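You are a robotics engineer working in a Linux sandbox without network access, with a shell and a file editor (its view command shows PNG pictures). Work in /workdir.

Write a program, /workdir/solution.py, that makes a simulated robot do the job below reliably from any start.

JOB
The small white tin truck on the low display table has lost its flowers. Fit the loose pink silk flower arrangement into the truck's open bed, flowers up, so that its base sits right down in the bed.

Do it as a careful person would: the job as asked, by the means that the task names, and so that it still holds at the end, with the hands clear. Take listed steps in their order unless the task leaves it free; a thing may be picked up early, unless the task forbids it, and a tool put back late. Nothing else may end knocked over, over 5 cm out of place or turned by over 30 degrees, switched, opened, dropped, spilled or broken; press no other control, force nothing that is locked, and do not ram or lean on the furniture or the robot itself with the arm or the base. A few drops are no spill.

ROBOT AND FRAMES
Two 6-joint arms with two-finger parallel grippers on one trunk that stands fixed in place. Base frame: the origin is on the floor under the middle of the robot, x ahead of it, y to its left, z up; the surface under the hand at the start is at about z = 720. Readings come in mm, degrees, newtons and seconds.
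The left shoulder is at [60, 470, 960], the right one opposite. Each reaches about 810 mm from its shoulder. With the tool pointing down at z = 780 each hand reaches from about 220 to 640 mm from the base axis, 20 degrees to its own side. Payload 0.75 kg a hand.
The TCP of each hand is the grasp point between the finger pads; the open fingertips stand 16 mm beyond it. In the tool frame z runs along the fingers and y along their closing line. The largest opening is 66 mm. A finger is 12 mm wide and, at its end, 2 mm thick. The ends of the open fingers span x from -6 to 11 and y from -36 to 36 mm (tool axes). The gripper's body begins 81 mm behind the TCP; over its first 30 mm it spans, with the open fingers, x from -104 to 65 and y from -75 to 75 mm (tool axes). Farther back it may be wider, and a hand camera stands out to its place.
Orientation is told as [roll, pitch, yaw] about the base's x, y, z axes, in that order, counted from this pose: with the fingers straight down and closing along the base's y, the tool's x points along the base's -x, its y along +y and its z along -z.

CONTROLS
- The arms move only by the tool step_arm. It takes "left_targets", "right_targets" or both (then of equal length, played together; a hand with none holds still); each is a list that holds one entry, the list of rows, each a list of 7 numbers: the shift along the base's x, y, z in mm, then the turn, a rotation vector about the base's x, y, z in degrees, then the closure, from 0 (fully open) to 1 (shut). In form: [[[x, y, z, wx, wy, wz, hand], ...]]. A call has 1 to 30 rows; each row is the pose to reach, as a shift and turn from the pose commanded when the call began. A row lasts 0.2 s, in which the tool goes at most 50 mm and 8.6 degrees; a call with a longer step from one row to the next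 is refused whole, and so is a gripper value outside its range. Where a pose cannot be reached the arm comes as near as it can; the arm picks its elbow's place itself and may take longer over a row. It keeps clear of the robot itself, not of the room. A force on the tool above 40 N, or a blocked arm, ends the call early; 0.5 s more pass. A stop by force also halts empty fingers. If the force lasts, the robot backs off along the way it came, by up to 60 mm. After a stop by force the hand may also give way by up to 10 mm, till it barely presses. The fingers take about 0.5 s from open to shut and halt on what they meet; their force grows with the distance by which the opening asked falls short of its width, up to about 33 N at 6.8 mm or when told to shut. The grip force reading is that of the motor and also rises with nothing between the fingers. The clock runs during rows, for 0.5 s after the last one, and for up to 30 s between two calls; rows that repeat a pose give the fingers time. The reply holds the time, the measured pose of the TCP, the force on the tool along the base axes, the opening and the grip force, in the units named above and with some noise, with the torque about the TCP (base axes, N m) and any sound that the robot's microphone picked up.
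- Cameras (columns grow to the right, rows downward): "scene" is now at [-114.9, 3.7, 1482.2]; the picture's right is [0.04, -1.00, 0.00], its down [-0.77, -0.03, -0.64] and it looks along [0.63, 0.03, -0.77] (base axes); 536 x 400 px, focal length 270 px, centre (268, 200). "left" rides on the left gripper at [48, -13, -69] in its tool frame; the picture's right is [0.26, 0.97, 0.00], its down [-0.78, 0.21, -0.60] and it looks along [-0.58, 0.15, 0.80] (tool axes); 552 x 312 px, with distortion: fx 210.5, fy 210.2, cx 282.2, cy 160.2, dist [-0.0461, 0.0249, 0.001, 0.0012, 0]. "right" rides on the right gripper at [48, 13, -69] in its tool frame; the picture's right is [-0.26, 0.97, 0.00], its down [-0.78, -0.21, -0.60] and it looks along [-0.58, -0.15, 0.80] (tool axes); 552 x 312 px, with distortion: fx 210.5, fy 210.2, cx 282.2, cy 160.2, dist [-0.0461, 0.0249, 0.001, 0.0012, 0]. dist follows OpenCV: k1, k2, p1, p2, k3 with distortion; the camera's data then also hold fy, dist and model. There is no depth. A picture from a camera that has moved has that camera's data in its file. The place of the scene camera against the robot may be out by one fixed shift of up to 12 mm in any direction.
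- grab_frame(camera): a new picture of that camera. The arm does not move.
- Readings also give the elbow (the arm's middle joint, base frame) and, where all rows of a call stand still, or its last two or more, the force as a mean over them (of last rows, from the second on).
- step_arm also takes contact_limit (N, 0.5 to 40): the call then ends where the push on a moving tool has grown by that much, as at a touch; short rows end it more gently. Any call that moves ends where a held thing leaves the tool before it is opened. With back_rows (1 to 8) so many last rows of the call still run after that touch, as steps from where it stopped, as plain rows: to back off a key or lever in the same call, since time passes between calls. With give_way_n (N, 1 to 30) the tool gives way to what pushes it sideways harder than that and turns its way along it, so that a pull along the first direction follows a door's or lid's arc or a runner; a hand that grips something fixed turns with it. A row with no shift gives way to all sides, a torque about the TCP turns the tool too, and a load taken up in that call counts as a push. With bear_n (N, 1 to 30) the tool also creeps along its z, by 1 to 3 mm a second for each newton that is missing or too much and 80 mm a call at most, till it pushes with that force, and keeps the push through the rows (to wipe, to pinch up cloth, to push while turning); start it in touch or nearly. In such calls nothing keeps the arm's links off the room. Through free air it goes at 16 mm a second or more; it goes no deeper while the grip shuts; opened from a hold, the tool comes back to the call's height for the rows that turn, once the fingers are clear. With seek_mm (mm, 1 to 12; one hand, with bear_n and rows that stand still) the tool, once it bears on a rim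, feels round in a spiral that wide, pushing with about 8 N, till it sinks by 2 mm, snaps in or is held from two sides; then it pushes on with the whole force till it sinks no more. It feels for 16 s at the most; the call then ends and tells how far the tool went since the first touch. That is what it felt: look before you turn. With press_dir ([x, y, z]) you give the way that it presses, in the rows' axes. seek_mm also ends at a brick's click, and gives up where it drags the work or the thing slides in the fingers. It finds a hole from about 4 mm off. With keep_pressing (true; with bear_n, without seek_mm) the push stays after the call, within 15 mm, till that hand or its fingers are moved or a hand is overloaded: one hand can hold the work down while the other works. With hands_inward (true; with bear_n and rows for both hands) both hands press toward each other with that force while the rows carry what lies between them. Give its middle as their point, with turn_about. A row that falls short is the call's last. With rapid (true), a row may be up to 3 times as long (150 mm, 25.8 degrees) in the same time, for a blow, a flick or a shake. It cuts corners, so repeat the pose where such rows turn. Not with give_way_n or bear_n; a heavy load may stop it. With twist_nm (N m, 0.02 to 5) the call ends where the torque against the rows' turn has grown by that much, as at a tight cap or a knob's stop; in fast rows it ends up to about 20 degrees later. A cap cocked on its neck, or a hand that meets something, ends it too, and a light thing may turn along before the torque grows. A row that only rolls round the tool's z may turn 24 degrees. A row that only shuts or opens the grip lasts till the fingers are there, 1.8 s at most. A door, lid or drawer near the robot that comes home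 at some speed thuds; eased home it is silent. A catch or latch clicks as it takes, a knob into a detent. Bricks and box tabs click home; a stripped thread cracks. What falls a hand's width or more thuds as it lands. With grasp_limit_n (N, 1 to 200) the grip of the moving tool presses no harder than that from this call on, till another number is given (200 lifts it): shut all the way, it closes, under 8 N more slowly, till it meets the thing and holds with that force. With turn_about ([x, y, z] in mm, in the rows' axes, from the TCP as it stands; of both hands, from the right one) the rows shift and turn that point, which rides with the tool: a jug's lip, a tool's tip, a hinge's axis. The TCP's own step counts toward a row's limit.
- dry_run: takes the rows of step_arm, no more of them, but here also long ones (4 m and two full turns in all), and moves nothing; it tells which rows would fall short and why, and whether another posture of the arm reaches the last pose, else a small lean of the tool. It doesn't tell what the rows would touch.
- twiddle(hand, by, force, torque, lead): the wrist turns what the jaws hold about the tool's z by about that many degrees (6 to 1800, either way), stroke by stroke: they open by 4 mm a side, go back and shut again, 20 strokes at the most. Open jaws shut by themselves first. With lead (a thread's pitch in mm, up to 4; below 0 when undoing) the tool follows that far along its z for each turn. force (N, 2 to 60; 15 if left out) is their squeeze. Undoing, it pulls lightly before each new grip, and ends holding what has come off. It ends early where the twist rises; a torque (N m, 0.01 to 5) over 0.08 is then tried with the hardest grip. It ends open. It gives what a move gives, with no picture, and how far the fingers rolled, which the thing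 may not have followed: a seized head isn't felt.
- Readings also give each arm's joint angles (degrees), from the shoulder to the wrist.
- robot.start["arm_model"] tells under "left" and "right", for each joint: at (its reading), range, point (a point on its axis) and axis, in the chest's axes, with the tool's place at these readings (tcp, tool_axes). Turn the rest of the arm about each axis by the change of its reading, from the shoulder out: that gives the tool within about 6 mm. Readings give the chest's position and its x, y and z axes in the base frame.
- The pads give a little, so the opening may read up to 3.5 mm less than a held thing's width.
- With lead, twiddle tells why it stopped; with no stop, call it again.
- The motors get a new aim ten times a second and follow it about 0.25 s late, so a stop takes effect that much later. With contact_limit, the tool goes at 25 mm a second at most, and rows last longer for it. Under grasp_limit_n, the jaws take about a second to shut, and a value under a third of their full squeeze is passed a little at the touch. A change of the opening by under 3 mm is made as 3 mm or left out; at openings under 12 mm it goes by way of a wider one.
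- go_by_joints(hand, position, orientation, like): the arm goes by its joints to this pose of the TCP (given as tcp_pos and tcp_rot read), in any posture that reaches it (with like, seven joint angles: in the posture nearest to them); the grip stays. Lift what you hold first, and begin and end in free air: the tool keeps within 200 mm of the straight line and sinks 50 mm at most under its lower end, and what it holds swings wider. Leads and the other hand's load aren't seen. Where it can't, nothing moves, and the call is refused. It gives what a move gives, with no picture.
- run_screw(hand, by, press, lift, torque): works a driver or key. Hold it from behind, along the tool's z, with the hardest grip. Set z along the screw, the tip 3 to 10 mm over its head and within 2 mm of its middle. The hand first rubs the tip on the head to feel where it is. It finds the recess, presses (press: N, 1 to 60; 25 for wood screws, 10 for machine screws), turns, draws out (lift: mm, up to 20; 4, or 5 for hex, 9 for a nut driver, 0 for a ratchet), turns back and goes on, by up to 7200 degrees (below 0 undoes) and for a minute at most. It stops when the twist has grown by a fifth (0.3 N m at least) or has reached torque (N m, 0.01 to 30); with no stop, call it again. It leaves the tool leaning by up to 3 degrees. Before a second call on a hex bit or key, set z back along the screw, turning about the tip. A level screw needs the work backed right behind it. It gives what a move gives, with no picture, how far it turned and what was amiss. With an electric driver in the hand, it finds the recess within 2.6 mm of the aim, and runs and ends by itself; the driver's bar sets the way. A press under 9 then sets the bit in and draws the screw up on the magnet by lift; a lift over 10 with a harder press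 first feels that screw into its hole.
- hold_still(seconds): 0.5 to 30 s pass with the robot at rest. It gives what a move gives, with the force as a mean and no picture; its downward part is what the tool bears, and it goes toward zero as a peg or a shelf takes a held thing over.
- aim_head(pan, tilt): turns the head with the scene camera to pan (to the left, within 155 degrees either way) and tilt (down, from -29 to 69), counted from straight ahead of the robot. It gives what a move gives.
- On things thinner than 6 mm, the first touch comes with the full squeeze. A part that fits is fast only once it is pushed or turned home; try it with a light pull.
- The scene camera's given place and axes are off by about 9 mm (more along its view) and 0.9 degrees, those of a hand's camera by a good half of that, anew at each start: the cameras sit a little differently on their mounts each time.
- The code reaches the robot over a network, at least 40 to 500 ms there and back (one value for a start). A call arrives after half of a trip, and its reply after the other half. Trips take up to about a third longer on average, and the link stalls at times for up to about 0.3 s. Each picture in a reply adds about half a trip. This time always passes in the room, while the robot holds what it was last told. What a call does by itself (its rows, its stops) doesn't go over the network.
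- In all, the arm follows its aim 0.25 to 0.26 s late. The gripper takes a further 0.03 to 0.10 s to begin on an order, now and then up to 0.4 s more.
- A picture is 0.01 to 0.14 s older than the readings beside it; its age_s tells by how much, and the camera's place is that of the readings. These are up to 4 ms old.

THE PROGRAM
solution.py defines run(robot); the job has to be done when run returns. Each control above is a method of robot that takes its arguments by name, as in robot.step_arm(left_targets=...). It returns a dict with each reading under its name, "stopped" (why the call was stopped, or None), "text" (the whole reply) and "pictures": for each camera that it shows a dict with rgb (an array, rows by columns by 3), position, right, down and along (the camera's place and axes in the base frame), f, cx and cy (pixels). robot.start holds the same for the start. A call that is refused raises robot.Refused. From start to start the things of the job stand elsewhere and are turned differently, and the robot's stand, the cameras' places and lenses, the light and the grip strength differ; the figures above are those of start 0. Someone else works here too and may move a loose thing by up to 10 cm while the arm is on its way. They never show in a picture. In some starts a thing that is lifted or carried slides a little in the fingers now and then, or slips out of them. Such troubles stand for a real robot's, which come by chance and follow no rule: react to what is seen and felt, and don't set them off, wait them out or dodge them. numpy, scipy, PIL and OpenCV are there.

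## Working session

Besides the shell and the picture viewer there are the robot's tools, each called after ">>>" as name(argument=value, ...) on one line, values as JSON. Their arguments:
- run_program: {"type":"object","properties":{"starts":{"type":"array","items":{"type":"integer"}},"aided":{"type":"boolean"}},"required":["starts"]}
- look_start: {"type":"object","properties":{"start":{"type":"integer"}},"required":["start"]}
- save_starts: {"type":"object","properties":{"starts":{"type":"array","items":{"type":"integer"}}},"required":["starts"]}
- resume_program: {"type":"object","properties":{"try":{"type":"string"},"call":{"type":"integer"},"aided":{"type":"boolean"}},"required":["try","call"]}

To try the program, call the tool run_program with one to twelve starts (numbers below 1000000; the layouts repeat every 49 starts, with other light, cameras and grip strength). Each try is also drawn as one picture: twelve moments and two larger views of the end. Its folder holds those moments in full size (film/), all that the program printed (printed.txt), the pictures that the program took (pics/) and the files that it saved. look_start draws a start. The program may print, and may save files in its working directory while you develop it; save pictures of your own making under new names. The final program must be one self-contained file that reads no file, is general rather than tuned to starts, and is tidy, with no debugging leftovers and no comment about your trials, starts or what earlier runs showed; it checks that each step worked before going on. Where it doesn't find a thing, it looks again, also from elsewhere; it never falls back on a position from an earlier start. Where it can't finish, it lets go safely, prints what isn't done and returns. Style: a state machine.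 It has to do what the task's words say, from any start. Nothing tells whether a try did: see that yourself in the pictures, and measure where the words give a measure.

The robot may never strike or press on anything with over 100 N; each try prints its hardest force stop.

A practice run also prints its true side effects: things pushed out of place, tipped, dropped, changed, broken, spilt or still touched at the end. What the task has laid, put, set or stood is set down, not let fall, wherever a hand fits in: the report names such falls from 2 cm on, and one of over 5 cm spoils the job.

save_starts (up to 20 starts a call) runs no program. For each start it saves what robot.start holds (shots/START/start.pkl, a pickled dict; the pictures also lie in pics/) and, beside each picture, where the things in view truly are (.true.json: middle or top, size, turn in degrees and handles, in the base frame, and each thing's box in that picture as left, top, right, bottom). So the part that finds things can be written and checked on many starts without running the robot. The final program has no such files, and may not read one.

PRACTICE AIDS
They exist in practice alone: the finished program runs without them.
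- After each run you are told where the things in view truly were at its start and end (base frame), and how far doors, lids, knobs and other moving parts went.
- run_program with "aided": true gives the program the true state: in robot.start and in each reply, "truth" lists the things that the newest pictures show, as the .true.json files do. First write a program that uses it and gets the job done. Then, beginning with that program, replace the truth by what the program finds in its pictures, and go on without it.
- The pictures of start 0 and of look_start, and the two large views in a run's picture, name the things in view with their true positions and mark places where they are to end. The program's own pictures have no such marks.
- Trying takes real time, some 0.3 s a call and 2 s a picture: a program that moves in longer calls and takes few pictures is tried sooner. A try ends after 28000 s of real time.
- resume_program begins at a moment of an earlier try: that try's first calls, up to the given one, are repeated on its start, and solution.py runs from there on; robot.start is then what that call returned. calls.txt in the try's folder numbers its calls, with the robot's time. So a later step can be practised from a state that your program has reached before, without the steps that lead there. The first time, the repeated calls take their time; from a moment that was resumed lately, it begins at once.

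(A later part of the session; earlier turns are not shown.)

```bash
cd /workdir/dev; cat job.py spy.py lib.py e11.py e12.py scan.py views.py dots2.py mont.py crop.py
```

```text
# ---------------------------------------------------------------- the job

BED_MIDDLE = np.array([-10.0, 0.0, BED_RIM + 10])
BLOCK_CORNERS = np.array([(x, y, 0) for x in (-0.5, 0.5) for y in (-0.5, 0.5)]) * BLOCK
GOOD_TRUCK, GOOD_BLOSSOMS, GOOD_OUTLINE = 42, 6.0, 0.45         # scores from which a fit is believed
FERN_THICKNESS = 7.7, 9.5          # the gap between fingers that have the fern by its thickest part
LEAST_HOLD = 4.0                    # the fingers stay at least this far apart while they hold the fern


class Stuck(Exception):
    """The job can't go on."""


class Job:
    """A state machine: each state is a method that returns the next one."""

    def __init__(self, robot):
        self.body = Body(robot)
        self.visits = Counter()
        self.truck = None           # the truck's pose as the scene camera has it
        self.truck_for = {}         # the same as each arm's own readings have it
        self.spot = None            # roughly where the flowers were last seen
        self.hand = None            # the hand that is at work
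        self.flowers = None         # the arrangement's pose as that hand last saw it
        self.plan = None
        self.grip = None            # the tool's pose in the frame of the arrangement that it holds
        self.poor_grasps = 0
        self.grip_offset = 0        # how far along the fern the next grasp is moved after a poor one
        self.watch = None           # the pose from which the other hand's camera watches the bed

    def run(self):
        state = self.survey
        while state:
            self.visits[state.__name__] += 1
            print(state.__name__)
            if self.visits[state.__name__] > 16:
                raise Stuck(f"the step '{state.__name__}' keeps failing")
            state = state()

    # ------------------------------------------------------------ helpers

    def park(self, *hands):
        for hand in hands:
            self.body.closure[hand] = OPEN
        self.body.move({hand: [parking(hand)] for hand in hands}, speed=200)

    def go_and_look(self, hand, tool):
        self.body.closure[hand] = OPEN
        self.body.move({hand: [tool]}, speed=200)
        return self.body.look(hand)

    def overviews(self):
        """Pictures of the table, from ever more places."""
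        yield self.body.look("scene")
        for pan in (0, 30, -30):
            self.body.robot.aim_head(pan=pan, tilt=50)
            yield self.body.look("scene")
        for hand in HANDS:
            yield self.go_and_look(hand, parking(hand) @ pose(turn=(0, -15, 0)))

    def close_views(self, hand, target, leans, distances):
        """Pictures of the target by that hand's camera, from up to three sides."""
        for swing in (0, 30, -30):
            heading = bearing(hand, target) + swing
            for tool in itertools.islice(vantages(self.body, hand, target, [heading], leans, distances), 1):
                yield self.go_and_look(hand, tool)

    def see_flowers(self, view, near, expected=None):
        """Take the standing arrangement's pose from this picture; False if it isn't found."""
        frame, score = (None, 0) if expected is None else fit_blossoms(view, dots_near(view, near), expected)
        if score < GOOD_BLOSSOMS + 2:
            frame, score = max((frame, score), locate_flowers(view, near, 120), key=lambda fit: fit[1])
        print("  flowers", round(score, 1))
        if score < GOOD_BLOSSOMS:
            return False
        self.flowers = self.body.learn_bias(self.hand, frame)
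        self.spot = carry(self.flowers, FLOWER_MIDDLE)
        print("  at", self.flowers[:3, 3].round(1), round(yaw_of(self.flowers), 1), round(tilt_of(frame), 1))
        return True

    def holding(self):
        return self.body.gap(self.hand) >= LEAST_HOLD

    def held(self):
        """The pose of the arrangement that the hand holds."""
        return self.body.tool(self.hand) @ inverse(self.grip)

    def let_go(self):
        """Free the fern and rise straight off it."""
        self.spot = carry(self.held(), FLOWER_MIDDLE)
        self.body.set_fingers(self.hand, AJAR)
        self.body.move({self.hand: [raised(self.body.tool(self.hand), 55)]}, speed=80)
        self.body.set_fingers(self.hand, OPEN)

    def plan_watch(self):
        """Where the other hand watches the bed from, and where it waits till the flowers are out of its way."""
        other, grip = OTHER[self.hand], self.plan.grip
        truck = self.truck_for[other]
        side = 1 if other == "right" else -1
        headings = [yaw_of(truck) + side * angle for angle in (50, 58, 42, 66, 34)]
        for watch in vantages(self.body, other, carry(truck, BED_MIDDLE), headings, (45, 38, 52), (290, 330, 380)):
            if min(hands_apart(watch, truck @ stop @ grip) for stop in (ARRIVAL, SEATED)) < 225:
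                continue
            shoulder = carry(MIRROR[other], SHOULDER)
            for swing in range(0, 61, 5):
                standby = upright(shoulder, -side * swing) @ shifted(watch, -shoulder)
                if min(hands_apart(standby, stop @ grip) for stop in (self.flowers, *self.plan.path)) > 250:
                    return watch, standby
        raise Stuck("the other hand finds no place to watch the bed from")

    def observe(self):
        """The held arrangement's pose in the truck's frame as the other hand sees it; None if it doesn't."""
        other = OTHER[self.hand]
        view = self.body.look(other)
        truck, score = track_truck(view, self.truck_for[other])
        print("  truck", round(score))
        if score < GOOD_TRUCK:
            return None
        self.truck_for[other] = self.body.learn_bias(other, truck, yaw_of(self.truck))
        expected = inverse(self.truck_for[self.hand]) @ self.held()
        flowers, score = locate_block(view, truck @ expected)
        if flowers is not None:
            print("  block", round(score, 2), step_between(np.eye(4), inverse(truck) @ flowers).round(1),
                  "expected", step_between(np.eye(4), expected).round(1), "gap", self.body.gap(self.hand))
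        if score < GOOD_OUTLINE:
            return None
        seen, tool = inverse(truck) @ flowers, self.body.tool(self.hand)
        held = pose(tool[:3, 3], (self.truck_for[self.hand] @ seen)[:3, :3]) @ pose(-self.grip[:3, 3])
        self.grip, self.truck_for[self.hand] = inverse(held) @ tool, held @ inverse(seen)
        return seen

    # ------------------------------------------------------------ states

    def survey(self):
        """With the hands out of the way, find the truck and the flowers."""
        self.park(*HANDS)
        self.spot = None
        for view in self.overviews():
            if self.truck is None:
                truck, score = search_truck(view, TABLE)
                if score >= GOOD_TRUCK:
                    middle = view.at_height(view.project(carry(truck, TRUCK_MIDDLE)), TABLE + TRUCK_MIDDLE[2])[0]
                    self.truck = upright(middle, yaw_of(truck)) @ pose(-TRUCK_MIDDLE)
            if self.spot is None:
                self.spot = search_flowers(view, TABLE)
            if self.truck is not None and self.spot is not None:
                self.hand = max(HANDS, key=lambda hand: -size(self.spot - carry(MIRROR[hand], SHOULDER)))
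                return self.look if self.truck_for else self.sight_truck
        raise Stuck("the truck wasn't found" if self.truck is None else "the flowers weren't found")

    def sight_truck(self):
        """Let each hand see where the truck stands by its own readings."""
        for hand in (OTHER[self.hand], self.hand):
            for view in self.close_views(hand, carry(self.truck, BED_MIDDLE), (25, 35, 45), (320, 380, 440)):
                truck, score = locate_truck(view, self.truck)
                print("  truck", round(score))
                if score >= GOOD_TRUCK:
                    self.truck_for[hand] = self.body.learn_bias(hand, truck, yaw_of(self.truck))
                    print("  at", self.truck_for[hand][:3, 3].round(1), self.truck[:3, 3].round(1),
                          Rotation.from_matrix(self.body.bias[hand]).as_rotvec(degrees=True).round(1))
                    break
            else:
                self.truck, self.truck_for = None, {}
                return self.survey
            if hand != self.hand:
                self.park(hand)
        return self.look

    def look(self):
        """Find the arrangement's pose from above."""
        for view in self.close_views(self.hand, self.spot, (0, 12, 24, 36), (200, 240)):
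            if self.see_flowers(view, self.spot):
                return self.choose
        return self.survey

    def choose(self):
        """Plan to take the arrangement into the bed, or else to a spot from where that can be done."""
        body, hand, other = self.body, self.hand, OTHER[self.hand]
        truck = self.truck_for[hand]
        self.plan = (plan_placing(body, hand, self.flowers, truck, steepest=40)
                     or plan_placing(body, other, self.flowers, truck, steepest=27)
                     or plan_staging(body, self.flowers, truck, (hand, other)))
        if self.plan is None:
            raise Stuck("no hand can reach the arrangement's fern")
        print("  plan", self.plan.hand, self.plan.into_bed, round(yaw_of(self.plan.grip @ DOWN)),
              round(tilt_of(self.plan.grip @ DOWN)), self.plan.path[-1][:3, 3].round())
        if self.plan.hand != hand:
            self.spot = carry(self.truck_for[other] @ inverse(truck), self.spot)
            self.park(hand)
            self.hand = other
            return self.look
        if self.plan.into_bed:
            self.watch, standby = self.plan_watch()
            body.move({other: [standby]}, speed=200)
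        return self.approach

    def approach(self):
        """Look again from close by, with the hand already turned for the grasp."""
        planned = self.flowers
        view = self.go_and_look(self.hand, facing(self.body, self.hand, planned @ self.plan.grip, self.spot, 175))
        if not self.see_flowers(view, self.spot, planned):
            return self.look
        moved = step_between(planned, self.flowers)
        return self.choose if size(moved[:3]) > 30 or abs(moved[5]) > 12 else self.grasp

    def grasp(self):
        """Put the fingers down on both sides of the fern and shut them; the gap tells how well they have it."""
        body, hand = self.body, self.hand
        self.grip = shifted(self.plan.grip, self.grip_offset * FERN_FORWARD)
        goal = self.flowers @ self.grip
        body.closure[hand] = AJAR
        body.move({hand: [raised(goal, 38)]})
        body.settle(hand, goal)
        print("  off", step_between(goal, body.tool(hand)).round(1), body.reading["stopped"])
        if size((goal - body.tool(hand))[:3, 3]) < 9:
            body.set_fingers(hand, SHUT)
            self.grip = inverse(self.flowers) @ body.tool(hand)
            gap, (thin, thick) = body.gap(hand), FERN_THICKNESS
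            print("  gap", gap)
            if thin - 0.6 * self.poor_grasps <= gap <= thick + 2 * self.poor_grasps and self.holding():
                self.poor_grasps = self.grip_offset = 0
                return self.lift_over_bed if self.plan.into_bed else self.stage
            self.poor_grasps += 1
            self.grip_offset = np.clip(self.grip_offset + (3 if gap < thin else -4), -6, 6) if gap > 6.2 else 0
        self.let_go()
        return self.approach

    def stage(self):
        """Move the arrangement just over the table to the planned spot and set it down."""
        body, hand = self.body, self.hand
        height = self.flowers[2, 3] - self.plan.path[0][2, 3]
        stops = [self.flowers] + [raised(stop, height) for stop in self.plan.path[1:]]
        body.move({hand: [raised(stop, SKIM) @ self.grip for stop in stops]})
        print("  off", step_between(stops[-1], self.held()).round(1), body.reading["stopped"], body.gap(hand))
        if self.holding():
            resting = self.held()
            body.settle(hand, raised(resting, self.flowers[2, 3] + 1 - resting[2, 3]) @ self.grip)
        self.let_go()
        return self.look

    def lift_over_bed(self):
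        """Carry the arrangement over the bed while the other hand comes in to watch."""
        path = way_to_bed(self.flowers, self.truck_for[self.hand])
        self.body.move({self.hand: [stop @ self.grip for stop in path], OTHER[self.hand]: [self.watch]})
        print("  stop", self.body.reading["stopped"], self.body.gap(self.hand))
        return self.align

    def align(self):
        """Bring the block level and square just over the bed's opening."""
        if not self.holding():
            return self.recover
        seen = self.observe()
        if seen is None:
            return self.align
        off = carry(seen, BLOCK_CORNERS) - carry(HOVER, BLOCK_CORNERS)
        if (np.abs(off).max(0) < [3.0, 2.0, 7.0]).all():
            return self.lower
        self.body.move({self.hand: [self.truck_for[self.hand] @ HOVER @ self.grip]}, speed=50, turn_rate=15)
        return self.align

    def lower(self):
        """Lower the block into the bed till it stands on the floor."""
        body, hand = self.body, self.hand
        body.move({hand: [raised(self.held(), -28) @ self.grip]}, speed=40)
        print("  stop", body.reading["stopped"], body.gap(hand), body.reading[hand + "_ft_force"])
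        body.look(hand), body.look(OTHER[hand])
        drop = (self.truck_for[hand] @ SEATED - self.held())[2, 3]
        body.move({hand: [raised(self.held(), drop - 1) @ self.grip]}, speed=40)
        print("  stop", body.reading["stopped"], body.gap(hand), body.reading[hand + "_ft_force"])
        body.look(hand), body.look(OTHER[hand])
        self.let_go()
        body.look(hand), body.look(OTHER[hand])
        self.park(*HANDS)
        return None

    def recover(self):
        self.body.look(OTHER[self.hand])
        self.let_go()
        self.park(*HANDS)
        return None


def run(robot):
    try:
        Job(robot).run()
    except Stuck as reason:
        print("Not done:", reason)


import pickle as _pickle, time as _time
_run = run
_LOG = []
_look = Body.look
def _tr(truth):
    out = {}
    for t in truth or []:
        if 'flower arr' in t['name']: out['F'] = t
        if t['name'].endswith('truck bed'): out['B'] = t
        if t['name'] == 'small tin truck': out['T'] = t
    return out
class _Robot:
    def __init__(s, r): s.r = r; s.start = r.start; s.Refused = r.Refused; s.last = r.start
    def __getattr__(s, name):
        def call(**kw):
            s.last = getattr(s.r, name)(**kw)
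            if s.last.get('stopped'): print('   [stopped: %s]' % s.last['stopped'][:150])
            return s.last
        return call
def _spy_look(self, camera):
    v = _look(self, camera); r = self.robot.last; t = _tr(r.get('truth'))
    _LOG.append(dict(tag=_STATE[0], cam=camera, pic=r['pictures'][camera], frame=v.frame, truth=t, job=_snapshot(), time=self.reading.get('time_s'),
                     read={k: x for k, x in self.reading.items() if k not in ('pictures', 'text', 'arm_model', 'truth')}))
    msg = ''
    if 'F' in t:
        f = t['F']; msg = 'F %s %s tilt %s' % (f['centre'], f['yaw'], f['tilt'])
        if 'B' in t: msg += ' rel %s %s' % (carry(inverse(upright([*t['B']['top'][:2], 720], t['B']['yaw'])), f['centre']).round() - [3.5, 0, 73], f['yaw'] - t['B']['yaw'])
    print('   #%d %s t=%.0f %s' % (len(_LOG) - 1, camera, self.reading.get('time_s', 0), msg))
    return v
Body.look = _spy_look
_STATE = ['']; _JOB = []
_init = Job.__init__
def _spy_init(self, robot): _init(self, robot); _JOB.append(self)
Job.__init__ = _spy_init
def _snapshot():
    j = _JOB[-1]
    return dict(hand=j.hand, truck=j.truck, truck_for=dict(j.truck_for), flowers=j.flowers, grip=j.grip, spot=j.spot,
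                tools={h: j.body.tool(h) for h in HANDS}, bias=dict(j.body.bias), mount=dict(j.body.mount))
_print = print
def print(*a, **k):
    if len(a) == 1 and isinstance(a[0], str) and a[0].isidentifier(): _STATE[0] = a[0]; _print(a[0], end=' '); return
    _print(*a, **k)
def run(robot):
    np.set_printoptions(suppress=True, linewidth=200)
    try: _run(_Robot(robot))
    finally: _pickle.dump(_LOG, open('log.pkl', 'wb'))
from reach import *
for f in ('flow','edge','fing','truck','arms','plan','block','job'): exec(open(f'/workdir/dev/{f}.py').read())
import time
def start(s): return pickle.load(open(f'/workdir/shots/{s}/start.pkl','rb'))
def readT(r,h): return pose(r[h+'_tcp_pos'],Rot.from_euler('xyz',r[h+'_tcp_rot'],degrees=True).as_matrix())@DOWN
def draw(v,E,F,s=2,half=(130,85),mid=(70,0,65),flip=True):
    i,px,nm=E.seen(v,F); fo,ok=snap(v,E.kinds[i],px,nm,1.5)
    c=v.project(carry(F,mid)); o=np.round(c-half).astype(int)
    im=cv2.warpAffine(v.rgb,np.array([[s,0,-o[0]*s],[0,s,-o[1]*s]],float),(2*half[0]*s,2*half[1]*s),flags=cv2.INTER_CUBIC).clip(0,255).astype(np.uint8)
    for p,f,k in zip(px,fo,ok):
        cv2.circle(im,tuple(((p-o)*s*16).astype(int).tolist()),16,(0,160,0) if k and size(f-p)<.6 else (255,0,0),-1,16,4)
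    return im[::-1,::-1].copy() if flip else im
def log(d): return pickle.load(open(f'/workdir/runs/{d}/log.pkl','rb'))
def vw(l): return View(l['pic'],l['frame'])
def six(F): return step_between(np.eye(4),F)
def trel(l):
    t=l['truth']
    if 'F' not in t or 'B' not in t: return None
    return np.r_[carry(inverse(upright([*t['B']['top'][:2],720],t['B']['yaw'])),t['F']['centre'])-[3.5,0,73],t['F']['yaw']-t['B']['yaw'],t['F']['tilt']]
def frel(R): return np.r_[carry(R,[3.5,0,73])-[3.5,0,73],yaw_of(R),tilt_of(R)]
def overlay(v,T,F,s=2,half=(110,100),truck=True):
    c=v.project(carry(T,[15,0,105])); o=np.round(c-half).astype(int)
    im=cv2.warpAffine(v.rgb,np.array([[s,0,-o[0]*s],[0,s,-o[1]*s]],float),(2*half[0]*s,2*half[1]*s),flags=cv2.INTER_CUBIC).clip(0,255).astype(np.uint8)
    pt=lambda p:tuple(((p-o)*s*16).astype(int).tolist())
    for E,G in ((TRUCK,T),(BLOCK_OUTLINE,F))[0 if truck else 1:]:
        if G is None: continue
        i,px,nm=E.seen(v,G); fo,ok=snap(v,E.kinds[i],px,nm,1.5)
        for p,f,k in zip(px,fo,ok): cv2.circle(im,pt(p),16,(0,200,0) if k and size(f-p)<.6 else (255,0,0),-1,16,4)
    if F is not None:
        for d in dots_near(v,carry(F,FLOWER_MIDDLE)): cv2.circle(im,pt(d),70,(0,255,255),1,16,4)
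        for p in v.project(carry(F,facing_blossoms(v,F))): cv2.circle(im,pt(p),18,(0,0,255),-1,16,4)
    return im[::-1,::-1].copy()
np.set_printoptions(precision=1)

def _align(self):
    b, h, o = self.body, self.hand, OTHER[self.hand]
    def rel():
        t = _tr(b.robot.last['truth']); f = t['F']; B = t['B']
        return upright([*(np.array(f['centre']) - [*B['top'][:2], 793] - [3.5, 0, 0])], f['yaw'] - B['yaw'])
    def fix(target):
        seen = rel(); held = self.held(); goal = pose(held[:3, 3] + (target - seen)[:3, 3], (upright(np.zeros(3), -yaw_of(seen)) @ held)[:3, :3])
        b.move({h: [goal @ self.grip]}, speed=50, turn_rate=15)
    b.look(o); b.look(h)
    if not self.holding(): return self.recover
    fix(HOVER); fix(HOVER)
    T = self.truck_for[o]
    for az, lean in [(38, 45), (38, 56), (50, 56), (50, 45), (62, 45), (62, 56)]:
        b.move({o: [facing(b, o, pointing([0, 0, 0], yaw_of(T) + az, lean), carry(T, BED_MIDDLE), 290)]}); b.look(o)
        if not self.holding(): return self.recover
    b.move({o: [facing(b, o, pointing([0, 0, 0], yaw_of(T) + 50, 50), carry(T, BED_MIDDLE), 290)]}); b.look(o)
    fix(HOVER); b.look(o)
    self.truck_for[h] = self.held() @ inverse(rel())
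    return self.lower
Job.align = _align

def run(robot):
    j = Job(robot); b = j.body; j.park(*HANDS); h = j.hand = 'right'
    j.spot = search_flowers(b.look('scene'), TABLE); j.look(); j.look()
    F = j.flowers; r = bearing(h, j.spot); rel = wrapped(r - yaw_of(F)); _STATE[0] = 'scan'
    swings = [s for s in range(-50, 51, 17) if abs(rel + s - 7) < 85]
    for k, (lean, dist) in enumerate([(28, 200), (44, 200), (55, 250)]):
        for s in swings[::(-1) ** k]:
            T = facing(b, h, pointing([0, 0, 0], r + s + 5 * k, lean), carry(F, [0, 0, 62]), dist); cam = (T @ b.mount[h])[:3, 3]
            if not b.reaches(h, T) or cam[2] < (875 if cam[0] < 290 else 845): continue
            j.go_and_look(h, T)
    b.move({h: [raised(b.tool(h), 80)]})
import sys; sys.path.insert(0,'dev')
from lib import *
W=[];ims=[];tags=[]
for s in (4,21,9,32,36,48):
    L=log(f'021_start{s}'); F0=L[-1]['job']['flowers']
    for i,l in enumerate(L):
        if l['cam']=='scene': continue
        v=vw(l); dots=dots_near(v,carry(F0,FLOWER_MIDDLE)); c=[]
        for yaw in (0,-6,6,13):
            G=F0@upright([0,0,0],yaw)
            if l['tag']=='scan': c.append(locate_block(v,G)[0])
        c.append(locate_flowers(v,carry(F0,FLOWER_MIDDLE),40)[0])
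        best=None
        for F in c:
            if F is None: continue
            F,q=fit_block(v,dots,F,(2,1.5,1.2)); pl,px=match_blossoms(v,dots,F,1.5); d=np.exp(-(size(v.project(carry(F,pl))-px,axis=1)/.9)**2).sum()
            if best is None or d+10*q>best[0]: best=(d+10*q,F,q,d)
        _,F,q,d=best; e=carry(inverse(F),v.eye)-[0,0,80]
        print(s,i,'az%.0f el%.0f'%(np.degrees(np.arctan2(-e[1],-e[0])),np.degrees(np.arctan2(e[2],size(e[:2])))),'%.2f %.1f'%(q,d),end=' | ' if i%4 else '\n')
        W.append((s,i,l['pic'],inverse(F)@v.frame,q,d))
        if i in (9,11,13): ims.append(overlay(v,shifted(F,[0,0,-35]),F,2,(95,85),False)); tags.append(f'{s} {i}')
pickle.dump(W,open('dev/scan.pkl','wb'))
mont(ims[:16],4,'/tmp/a.png',tags)
from common import *
from geom import *
V,M,mask=pickle.load(open('dev/match.pkl','rb'))
Rs,cs,X,ci,pi,n=pickle.load(open('dev/ba_obj.pkl','rb'))
def mkview(i):
    K=V[i]['K']; return View(dict(rgb=V[i]['rgb'],f=K[0,0],fy=K[1,1],cx=K[0,2],cy=K[1,2],dist=V[i]['dist']),pose(cs[i],Rs[i].T))
def virtual(v,centre,half,px,up=(0,0,1)):
    z=unit(centre-v.eye); x=np.cross(z,up); x=unit(x); y=np.cross(z,x)
    g=np.linspace(-half,half,px); P=centre+g[None,:,None]*x+g[:,None,None]*y
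    m=v.project(P).astype(np.float32)
    return cv2.remap(v.rgb,m[...,0],m[...,1],cv2.INTER_CUBIC).clip(0,255).astype(np.uint8)
from common import *
from geom import *
V,M,mask=pickle.load(open('dev/match.pkl','rb'))
Rs,cs,X,ci,pi,n=pickle.load(open('dev/ba_obj.pkl','rb'))
def mkview(i):
    K=V[i]['K']; return View(dict(rgb=V[i]['rgb'],f=K[0,0],fy=K[1,1],cx=K[0,2],cy=K[1,2],dist=V[i]['dist']),pose(cs[i],Rs[i].T))
def find_dots(view, radius):
    green = blur(view.rgb[..., 1], max(0.5, 0.22 * radius))
    dip = blur(green, 0.5 * radius) - green
    tint = blur(view.rgb, 0.3 * radius)
    peaks = (dip == cv2.dilate(dip, np.ones((3, 3)))) & (dip > 0.02 * green) & (tint[..., 0] > 1.2 * tint[..., 1])
    rows, cols = np.nonzero(peaks[1:-1, 1:-1])
    pixels = np.c_[cols, rows] + 1.0
    for axis, step in enumerate(np.eye(2)):
        before, here, after = (sample(dip, pixels.round() + k * step) for k in (-1, 0, 1))
        pixels[:, axis] += np.clip(0.5 * (before - after) / (before - 2 * here + after - 1e-6), -0.49, 0.49)
    angles = np.arange(16) * np.pi / 8
    ring = sample(green, pixels[:, None] + radius * np.c_[np.cos(angles), np.sin(angles)])
    centre = sample(green, pixels)
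    rise = ring.min(1) - centre
    keep = (rise > 0.06 * (centre + 15)) & (rise > 0.35 * (np.median(ring, 1) - centre))
    return pixels[keep]
if __name__=='__main__':
    W=[mkview(i) for i in range(len(V))]
    det=[find_dots(v,2.6*210/v.depth(np.array([0,0,95.]))) if v.depth(np.array([0,0,95.]))>90 else np.zeros((0,2)) for v in W]
    L0=pickle.load(open('dev/dots.pkl','rb')); cand=[l[0] for l in L0]
    dirs=unit(cs-[0,0,90])
    # more candidates from pairs of neighbouring views
    for i,j in itertools.combinations(range(93),2):
        if not 0.93<dirs[i]@dirs[j]<0.985 or max(dirs[i,2],dirs[j,2])>.8: continue
        a,b=unit(W[i].rays(det[i]))[:,None],unit(W[j].rays(det[j]))[None]; nn=np.cross(a,b); t=cs[j]-cs[i]
        ok=np.abs(unit(nn)@t)<.3; s=(np.cross(t,b)*nn).sum(-1)/(nn*nn).sum(-1); P=(cs[i]+a*s[...,None])[ok]
        cand+=list(P[(np.abs(P[:,:2]).max(1)<90)&(P[:,2]>55)&(P[:,2]<120)])
    cand=np.array(cand); cnt=sum((size(v.project(cand)[:,None]-d[None],axis=2).min(1)<.7)*1 for v,d in zip(W[:93],det))
    L=[]
    for k in np.argsort(-cnt):
        x=cand[k]
        if cnt[k]<6 or any(size(x-l[0])<5 for l in L): continue
        for it in range(2):
            o=[]
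            for i in range(93):
                e=size(det[i]-W[i].project(x),axis=1); j=e.argmin()
                if e[j]<.8: o.append((i,det[i][j]))
            r=least_squares(lambda x:np.concatenate([W[i].project(x)-u for i,u in o]),x,loss='cauchy',f_scale=.3); x=r.x
        d=unit(np.array([cs[i]-x for i,_ in o])); 
        L.append((x,len(o),np.sqrt(np.mean(r.fun**2)),o))
        for i,u in o: det[i]=det[i][size(det[i]-u,axis=1)>0]
        cnt=cnt
    L=[l for l in L if l[1]>=7 and l[2]<.24]
    # facing: the direction that best separates views that see a dot from those that do not
    N=unit(np.random.default_rng(0).normal(size=(3000,3))); out=[]
    for x,c,e,o in L:
        d=unit(cs[:93]-x); seen=np.zeros(93); seen[[i for i,_ in o]]=1; inpic=np.array([v.shows(v.project(x),4) for v in W[:93]])
        sc=((np.clip((d@N.T-.5)*6,-1,1))*((seen*3-1)*inpic)[:,None]).sum(0); m=N[sc.argmax()]
        out.append(np.r_[x,m,c,e,seen[(d@m>.5)&inpic].mean()])
    out=np.array(out); print(len(out)); print(out.round(2)); np.save('dev/dots2.npy',out)
import sys,pickle,numpy as np,cv2
def mont(ims,cols,out,tags=None):
    h=max(i.shape[0] for i in ims);w=max(i.shape[1] for i in ims)
    rows=(len(ims)+cols-1)//cols
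    W=np.zeros((rows*h,cols*w,3),np.uint8)
    for k,i in enumerate(ims):
        i=np.ascontiguousarray(i)
        if i.ndim==2: i=np.dstack([i]*3)
        if tags: cv2.putText(i,str(tags[k]),(4,16),0,0.55,(0,255,255),2)
        W[k//cols*h:k//cols*h+i.shape[0],k%cols*w:k%cols*w+i.shape[1]]=i
    cv2.imwrite(out,W[:,:,::-1])
if __name__=='__main__':
    L=pickle.load(open(sys.argv[1]+'/log.pkl','rb'))
    idx=[i for i,l in enumerate(L) if l['cam']!='scene']
    if len(sys.argv)>2: idx=eval(sys.argv[2])
    mont([L[i]['pic']['rgb'][::-1,::-1].copy() for i in idx],int(sys.argv[3]) if len(sys.argv)>3 else 4,'/tmp/a.png',[f"{i} {L[i]['tag']}" for i in idx])
import sys; sys.path.insert(0,'/workdir/dev')
from mont import *
ims=[];tags=[]
for a in sys.argv[2:]:
    d,idx=a.split(':'); L=pickle.load(open(f'/workdir/runs/{d}/log.pkl','rb'))
    for i in eval('['+idx+']'):
        im=L[i]['pic']['rgb'][::-1,::-1][80:312,150:410]; ims.append(cv2.resize(im,None,fx=1.5,fy=1.5,interpolation=cv2.INTER_CUBIC)); tags.append(f"{d[4:]} {i}")
mont(ims,int(sys.argv[1]),'/tmp/a.png',tags)
```

View /tmp/a.png

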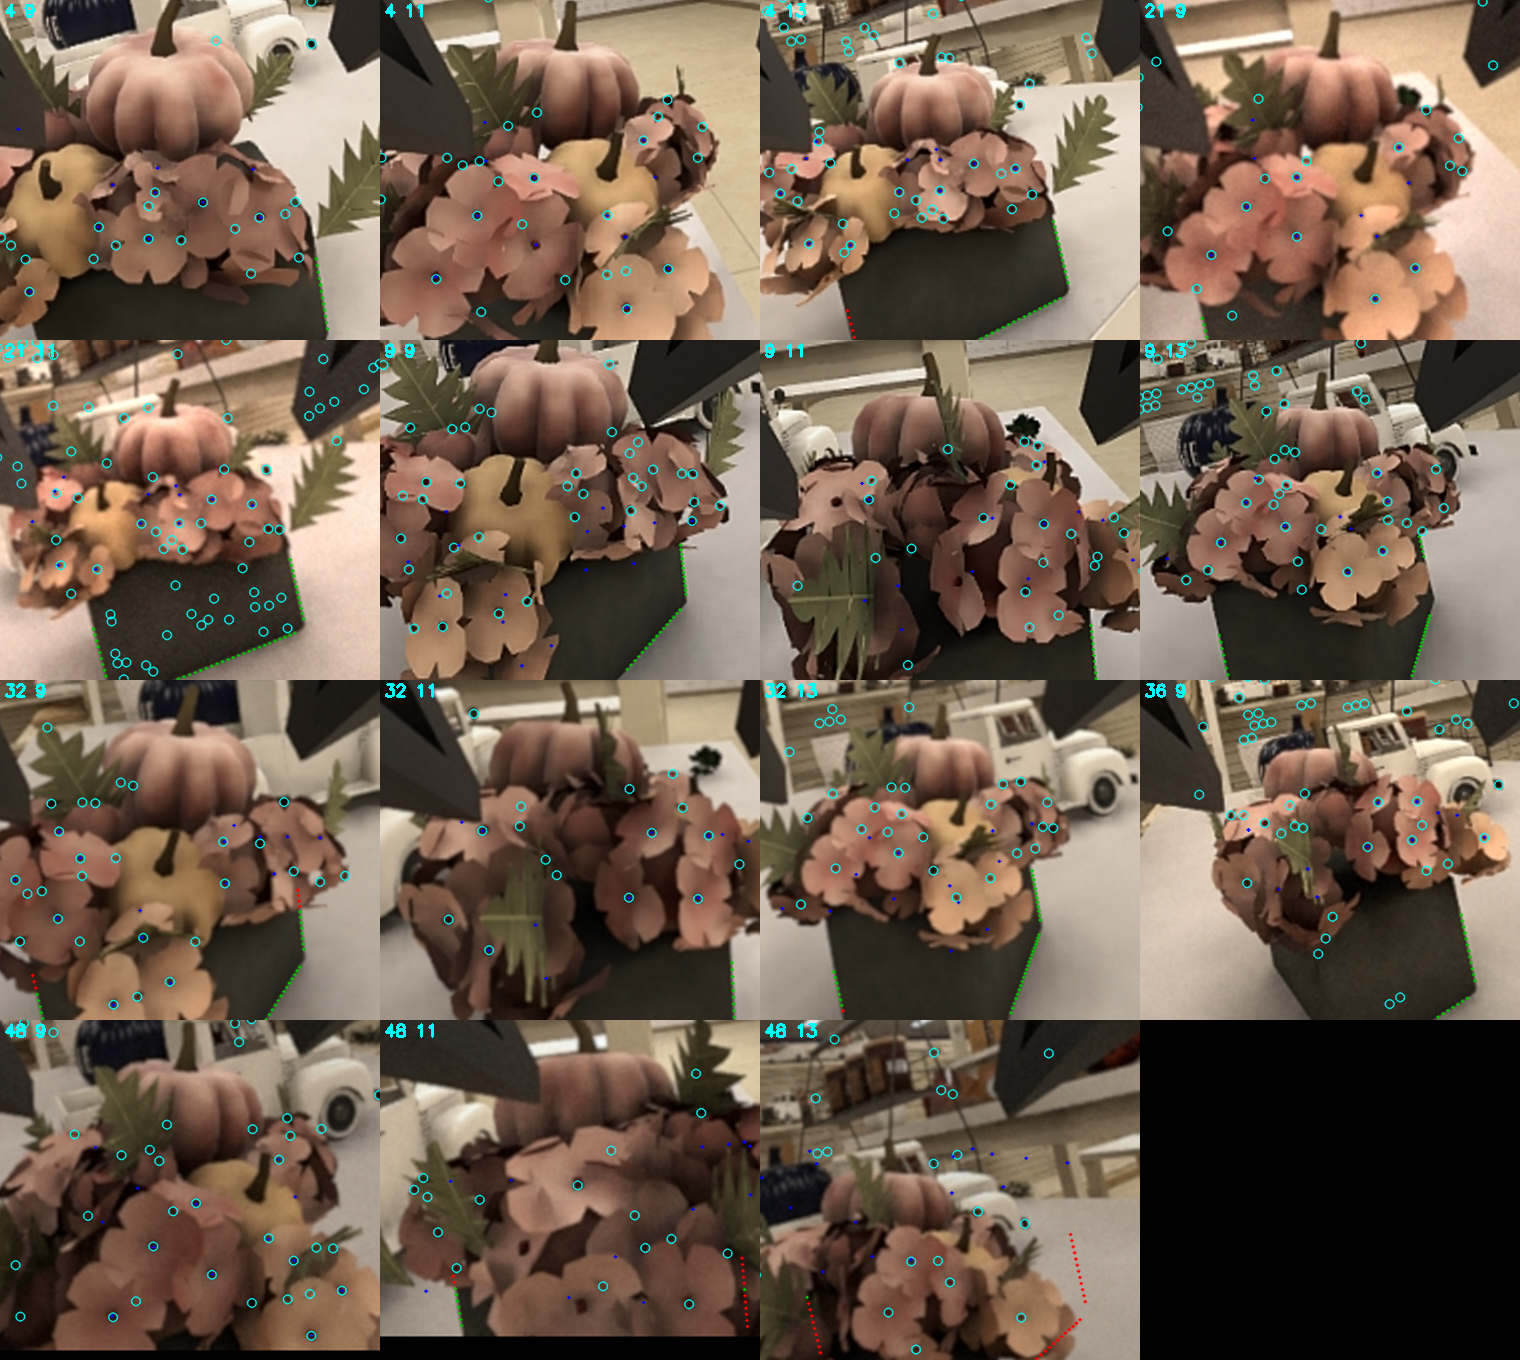

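```bash
cd /workdir; ls runs/020_start2 runs/020_start2/film; cat runs/020_start2/printed.txt | cut -c1-200 | head -80; cat dev/reach.py dev/common.py
```

```text
runs/020_start2:
calls.txt
film
film.png
log.pkl
pics
printed.txt
solution.py

runs/020_start2/film:
00_0s.png
01_7s.png
02_13s.png
03_28s.png
04_36s.png
05_48s.png
06_54s.png
07_66s.png
08_73s.png
09_88s.png
10_94s.png
11_104s.png
survey    #0 scene t=7 F [349.0, -147.0, 793.0] 4.0 tilt 0 rel [-171.5 -247.     0. ] 4.0
sight_truck    #1 left t=13 F [349.0, -147.0, 793.0] 4.0 tilt 0 rel [-171.5 -247.     0. ] 4.0
  truck 82
  at [516.  102.4 722.2] [530.1 115.4 720. ] [ 1.1 -0.2  1.1]
   #2 right t=20 F [349.0, -147.0, 793.0] 4.0 tilt 0 rel [-171.5 -247.     0. ] 4.0
  truck 112
  at [516.   98.9 719.2] [530.1 115.4 720. ] [ 4.   1.3 -2.9]
look    #3 right t=23 F [349.0, -147.0, 793.0] 4.0 tilt 0 rel [-171.5 -247.     0. ] 4.0
  flowers 7.4
  at [ 345.8 -152.1  726.6] 6.3 1.8
choose   plan right False -21 10 [399. -83. 727.]
approach    #4 right t=28 F [374.0, -86.0, 793.0] 4.0 tilt 0 rel [-146.5 -186.     0. ] 4.0
  flowers 9.0
  at [368.  -89.3 725.6] 6.4 0.7
choose   plan left True 159 20 [491.  99. 841.]
look    #5 left t=36 F [374.0, -86.0, 793.0] 4.0 tilt 0 rel [-146.5 -186.     0. ] 4.0
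  flowers 10.5
  at [365.8 -83.9 727.3] 5.6 0.2
choose   plan left True -21 20 [491. 102. 842.]
approach    #6 left t=43 F [374.0, -86.0, 793.0] 4.0 tilt 0 rel [-146.5 -186.     0. ] 4.0
  flowers 10.7
  at [364.4 -85.2 725.9] 5.4 0.2
grasp   off [-0.5 -1.1  0.7 -0.2 -0.3 -0.3] None
  gap 8.6
lift_over_bed   stop None 8.6
_align    #7 right t=52 F [499.0, 100.0, 893.0] -3.0 tilt 2 rel [-21.5   0.  100. ] -3.0
   #8 left t=52 F [499.0, 100.0, 893.0] -3.0 tilt 2 rel [-21.5   0.  100. ] -3.0
   #9 right t=59 F [521.0, 99.0, 889.0] 0.0 tilt 3 rel [ 0.5 -1.  96. ] 0.0
   #10 right t=63 F [521.0, 98.0, 889.0] 0.0 tilt 3 rel [ 0.5 -2.  96. ] 0.0
   #11 right t=66 F [521.0, 98.0, 889.0] 0.0 tilt 3 rel [ 0.5 -2.  96. ] 0.0
   #12 right t=75 F [521.0, 98.0, 888.0] 0.0 tilt 3 rel [ 0.5 -2.  95. ] 0.0
   #13 right t=78 F [521.0, 98.0, 887.0] 0.0 tilt 3 rel [ 0.5 -2.  94. ] 0.0
   #14 right t=82 F [521.0, 98.0, 887.0] 0.0 tilt 3 rel [ 0.5 -2.  94. ] 0.0
   #15 right t=88 F [520.0, 98.0, 887.0] 0.0 tilt 3 rel [-0.5 -2.  94. ] 0.0
   #16 right t=89 F [523.0, 102.0, 889.0] 0.0 tilt 4 rel [ 2.5  2.  96. ] 0.0
lower   stop None 8.8 [11.3, -14.1, 17.9]
   #17 left t=91 F [527.0, 100.0, 878.0] 0.0 tilt 3 rel [-2.5  0.  85. ] 1.0
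   #18 right t=91 F [527.0, 100.0, 878.0] 0.0 tilt 3 rel [-1.5  0.  85. ] 1.0
  stop None 9.1 [1.0, -4.3, 9.6]
   #19 left t=94 F [551.0, 93.0, 852.0] -21.0 tilt 38 rel [-59.5 -17.   59. ] 4.0
   #20 right t=94 F [551.0, 93.0, 852.0] -21.0 tilt 38 rel [-59.5 -17.   59. ] 4.0
   [stopped: stopped in row 1 (left hand): the force on the tool passed its limit at 40 N (the readings are from after the stop); the commanded pose is now the mea]
   #21 left t=100 F [569.0, 76.0, 845.0] -26.0 tilt 45 rel [  1.5 -26.   52. ] 0.0
   #22 right t=100 F [569.0, 76.0, 845.0] -26.0 tilt 45 rel [  1.5 -26.   52. ] 0.0
from common import *
from geom import *
import json
DOWN = np.diag([-1.0, 1.0, -1.0])
def tool_pose(p,az,lean,roll=0):
    return pose(p,(0,0,az))@pose(turn=(0,-lean,0))@pose(turn=DOWN)@pose(turn=(0,0,roll))
def ik(h,T):
    m=np.diag([1,-1. if h=='left' else 1,1]); R=m@T[:3,:3]@m; w=m@T[:3,3]-199.7*R[:,2]-[60,-470,960]
    L1,L2=305.9,300; d=size(w)
    if d>L1+L2-.1: return None,d
    q1=np.degrees(np.arctan2(w[1],w[0])); g=np.degrees(np.arccos((L1*L1+L2*L2-d*d)/2/L1/L2)); e=np.degrees(np.arcsin(w[2]/d)+np.arccos((L1*L1+d*d-L2*L2)/2/L1/d))
    q2=78.77-e; q4=191.23-g
    M=Rot.from_euler('ZY',[q1,q2+q4-90],degrees=True).as_matrix().T@R@Rot.from_euler('y',-90,degrees=True).as_matrix()
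    return np.r_[q1,q2,q4,Rot.from_matrix(M).as_euler('XYX',degrees=True)],d
def layout(s):
    T={}
    for c in ['left','right','scene']:
        for t in json.load(open(f'shots/{s}/pics/000_{c}.true.json'))['things']: T[t['name']]=t
    f=T['small silk flower arrangement'];b=T['third top-shelf truck bed']
    return upright([*f['centre'][:2],720],f['yaw'])@pose([-3.5,0,0]),upright([*b['top'][:2],720],b['yaw'])
if __name__=='__main__':
  for s in range(49):
    F,B=layout(s); best=[]
    for h in ['right','left']:
      for lean in range(0,61,5):
        for az in range(-180,180,10):
            G=tool_pose([18,-10,141],az,lean); ok=True; mg=1e9;Q=[]
            for T in (B@pose([0,0,105])@G,F@G,F@pose([0,0,105])@G):
                q,d=ik(h,T)
                if d>588 or q[2]>165 or not 15<q[4]<118 or abs(q[5])>163 or abs(q[3])>163 or q[1]>65: ok=False;break
                Q.append(q)
            if ok: best.append((lean,h,az,Q))
    if best:
        l=min(b[0] for b in best); print(s,round(yaw_of(F)),B[:2,3],'lean',l,[(b[1][0],b[2]) for b in best if b[0]==l],'pick q',[b for b in best if b[0]==l][0][3][1].round(0))
    else: print(s,round(yaw_of(F)),B[:2,3],'none')
import sys,pickle,numpy as np,cv2
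sys.path.insert(0,'/workdir/dev')
from scipy.spatial.transform import Rotation as Rot
from scipy.optimize import least_squares
from scipy.ndimage import map_coordinates,gaussian_filter
from mont import mont
np.set_printoptions(precision=2,suppress=True,linewidth=200)
def Rz(a): return Rot.from_euler('z',a,degrees=True).as_matrix()
def proj(v,R,c,X):
    Y=(np.atleast_2d(X)-c)@R.T; x=Y[:,0]/Y[:,2]; y=Y[:,1]/Y[:,2]; k1,k2,p1,p2,k3=v['dist']; r2=x*x+y*y; f=1+k1*r2+k2*r2*r2
    K=v['K']
    return np.c_[(x*f+2*p1*x*y+p2*(r2+2*x*x))*K[0,0]+K[0,2],(y*f+p1*(r2+2*y*y)+2*p2*x*y)*K[1,1]+K[1,2]]
```

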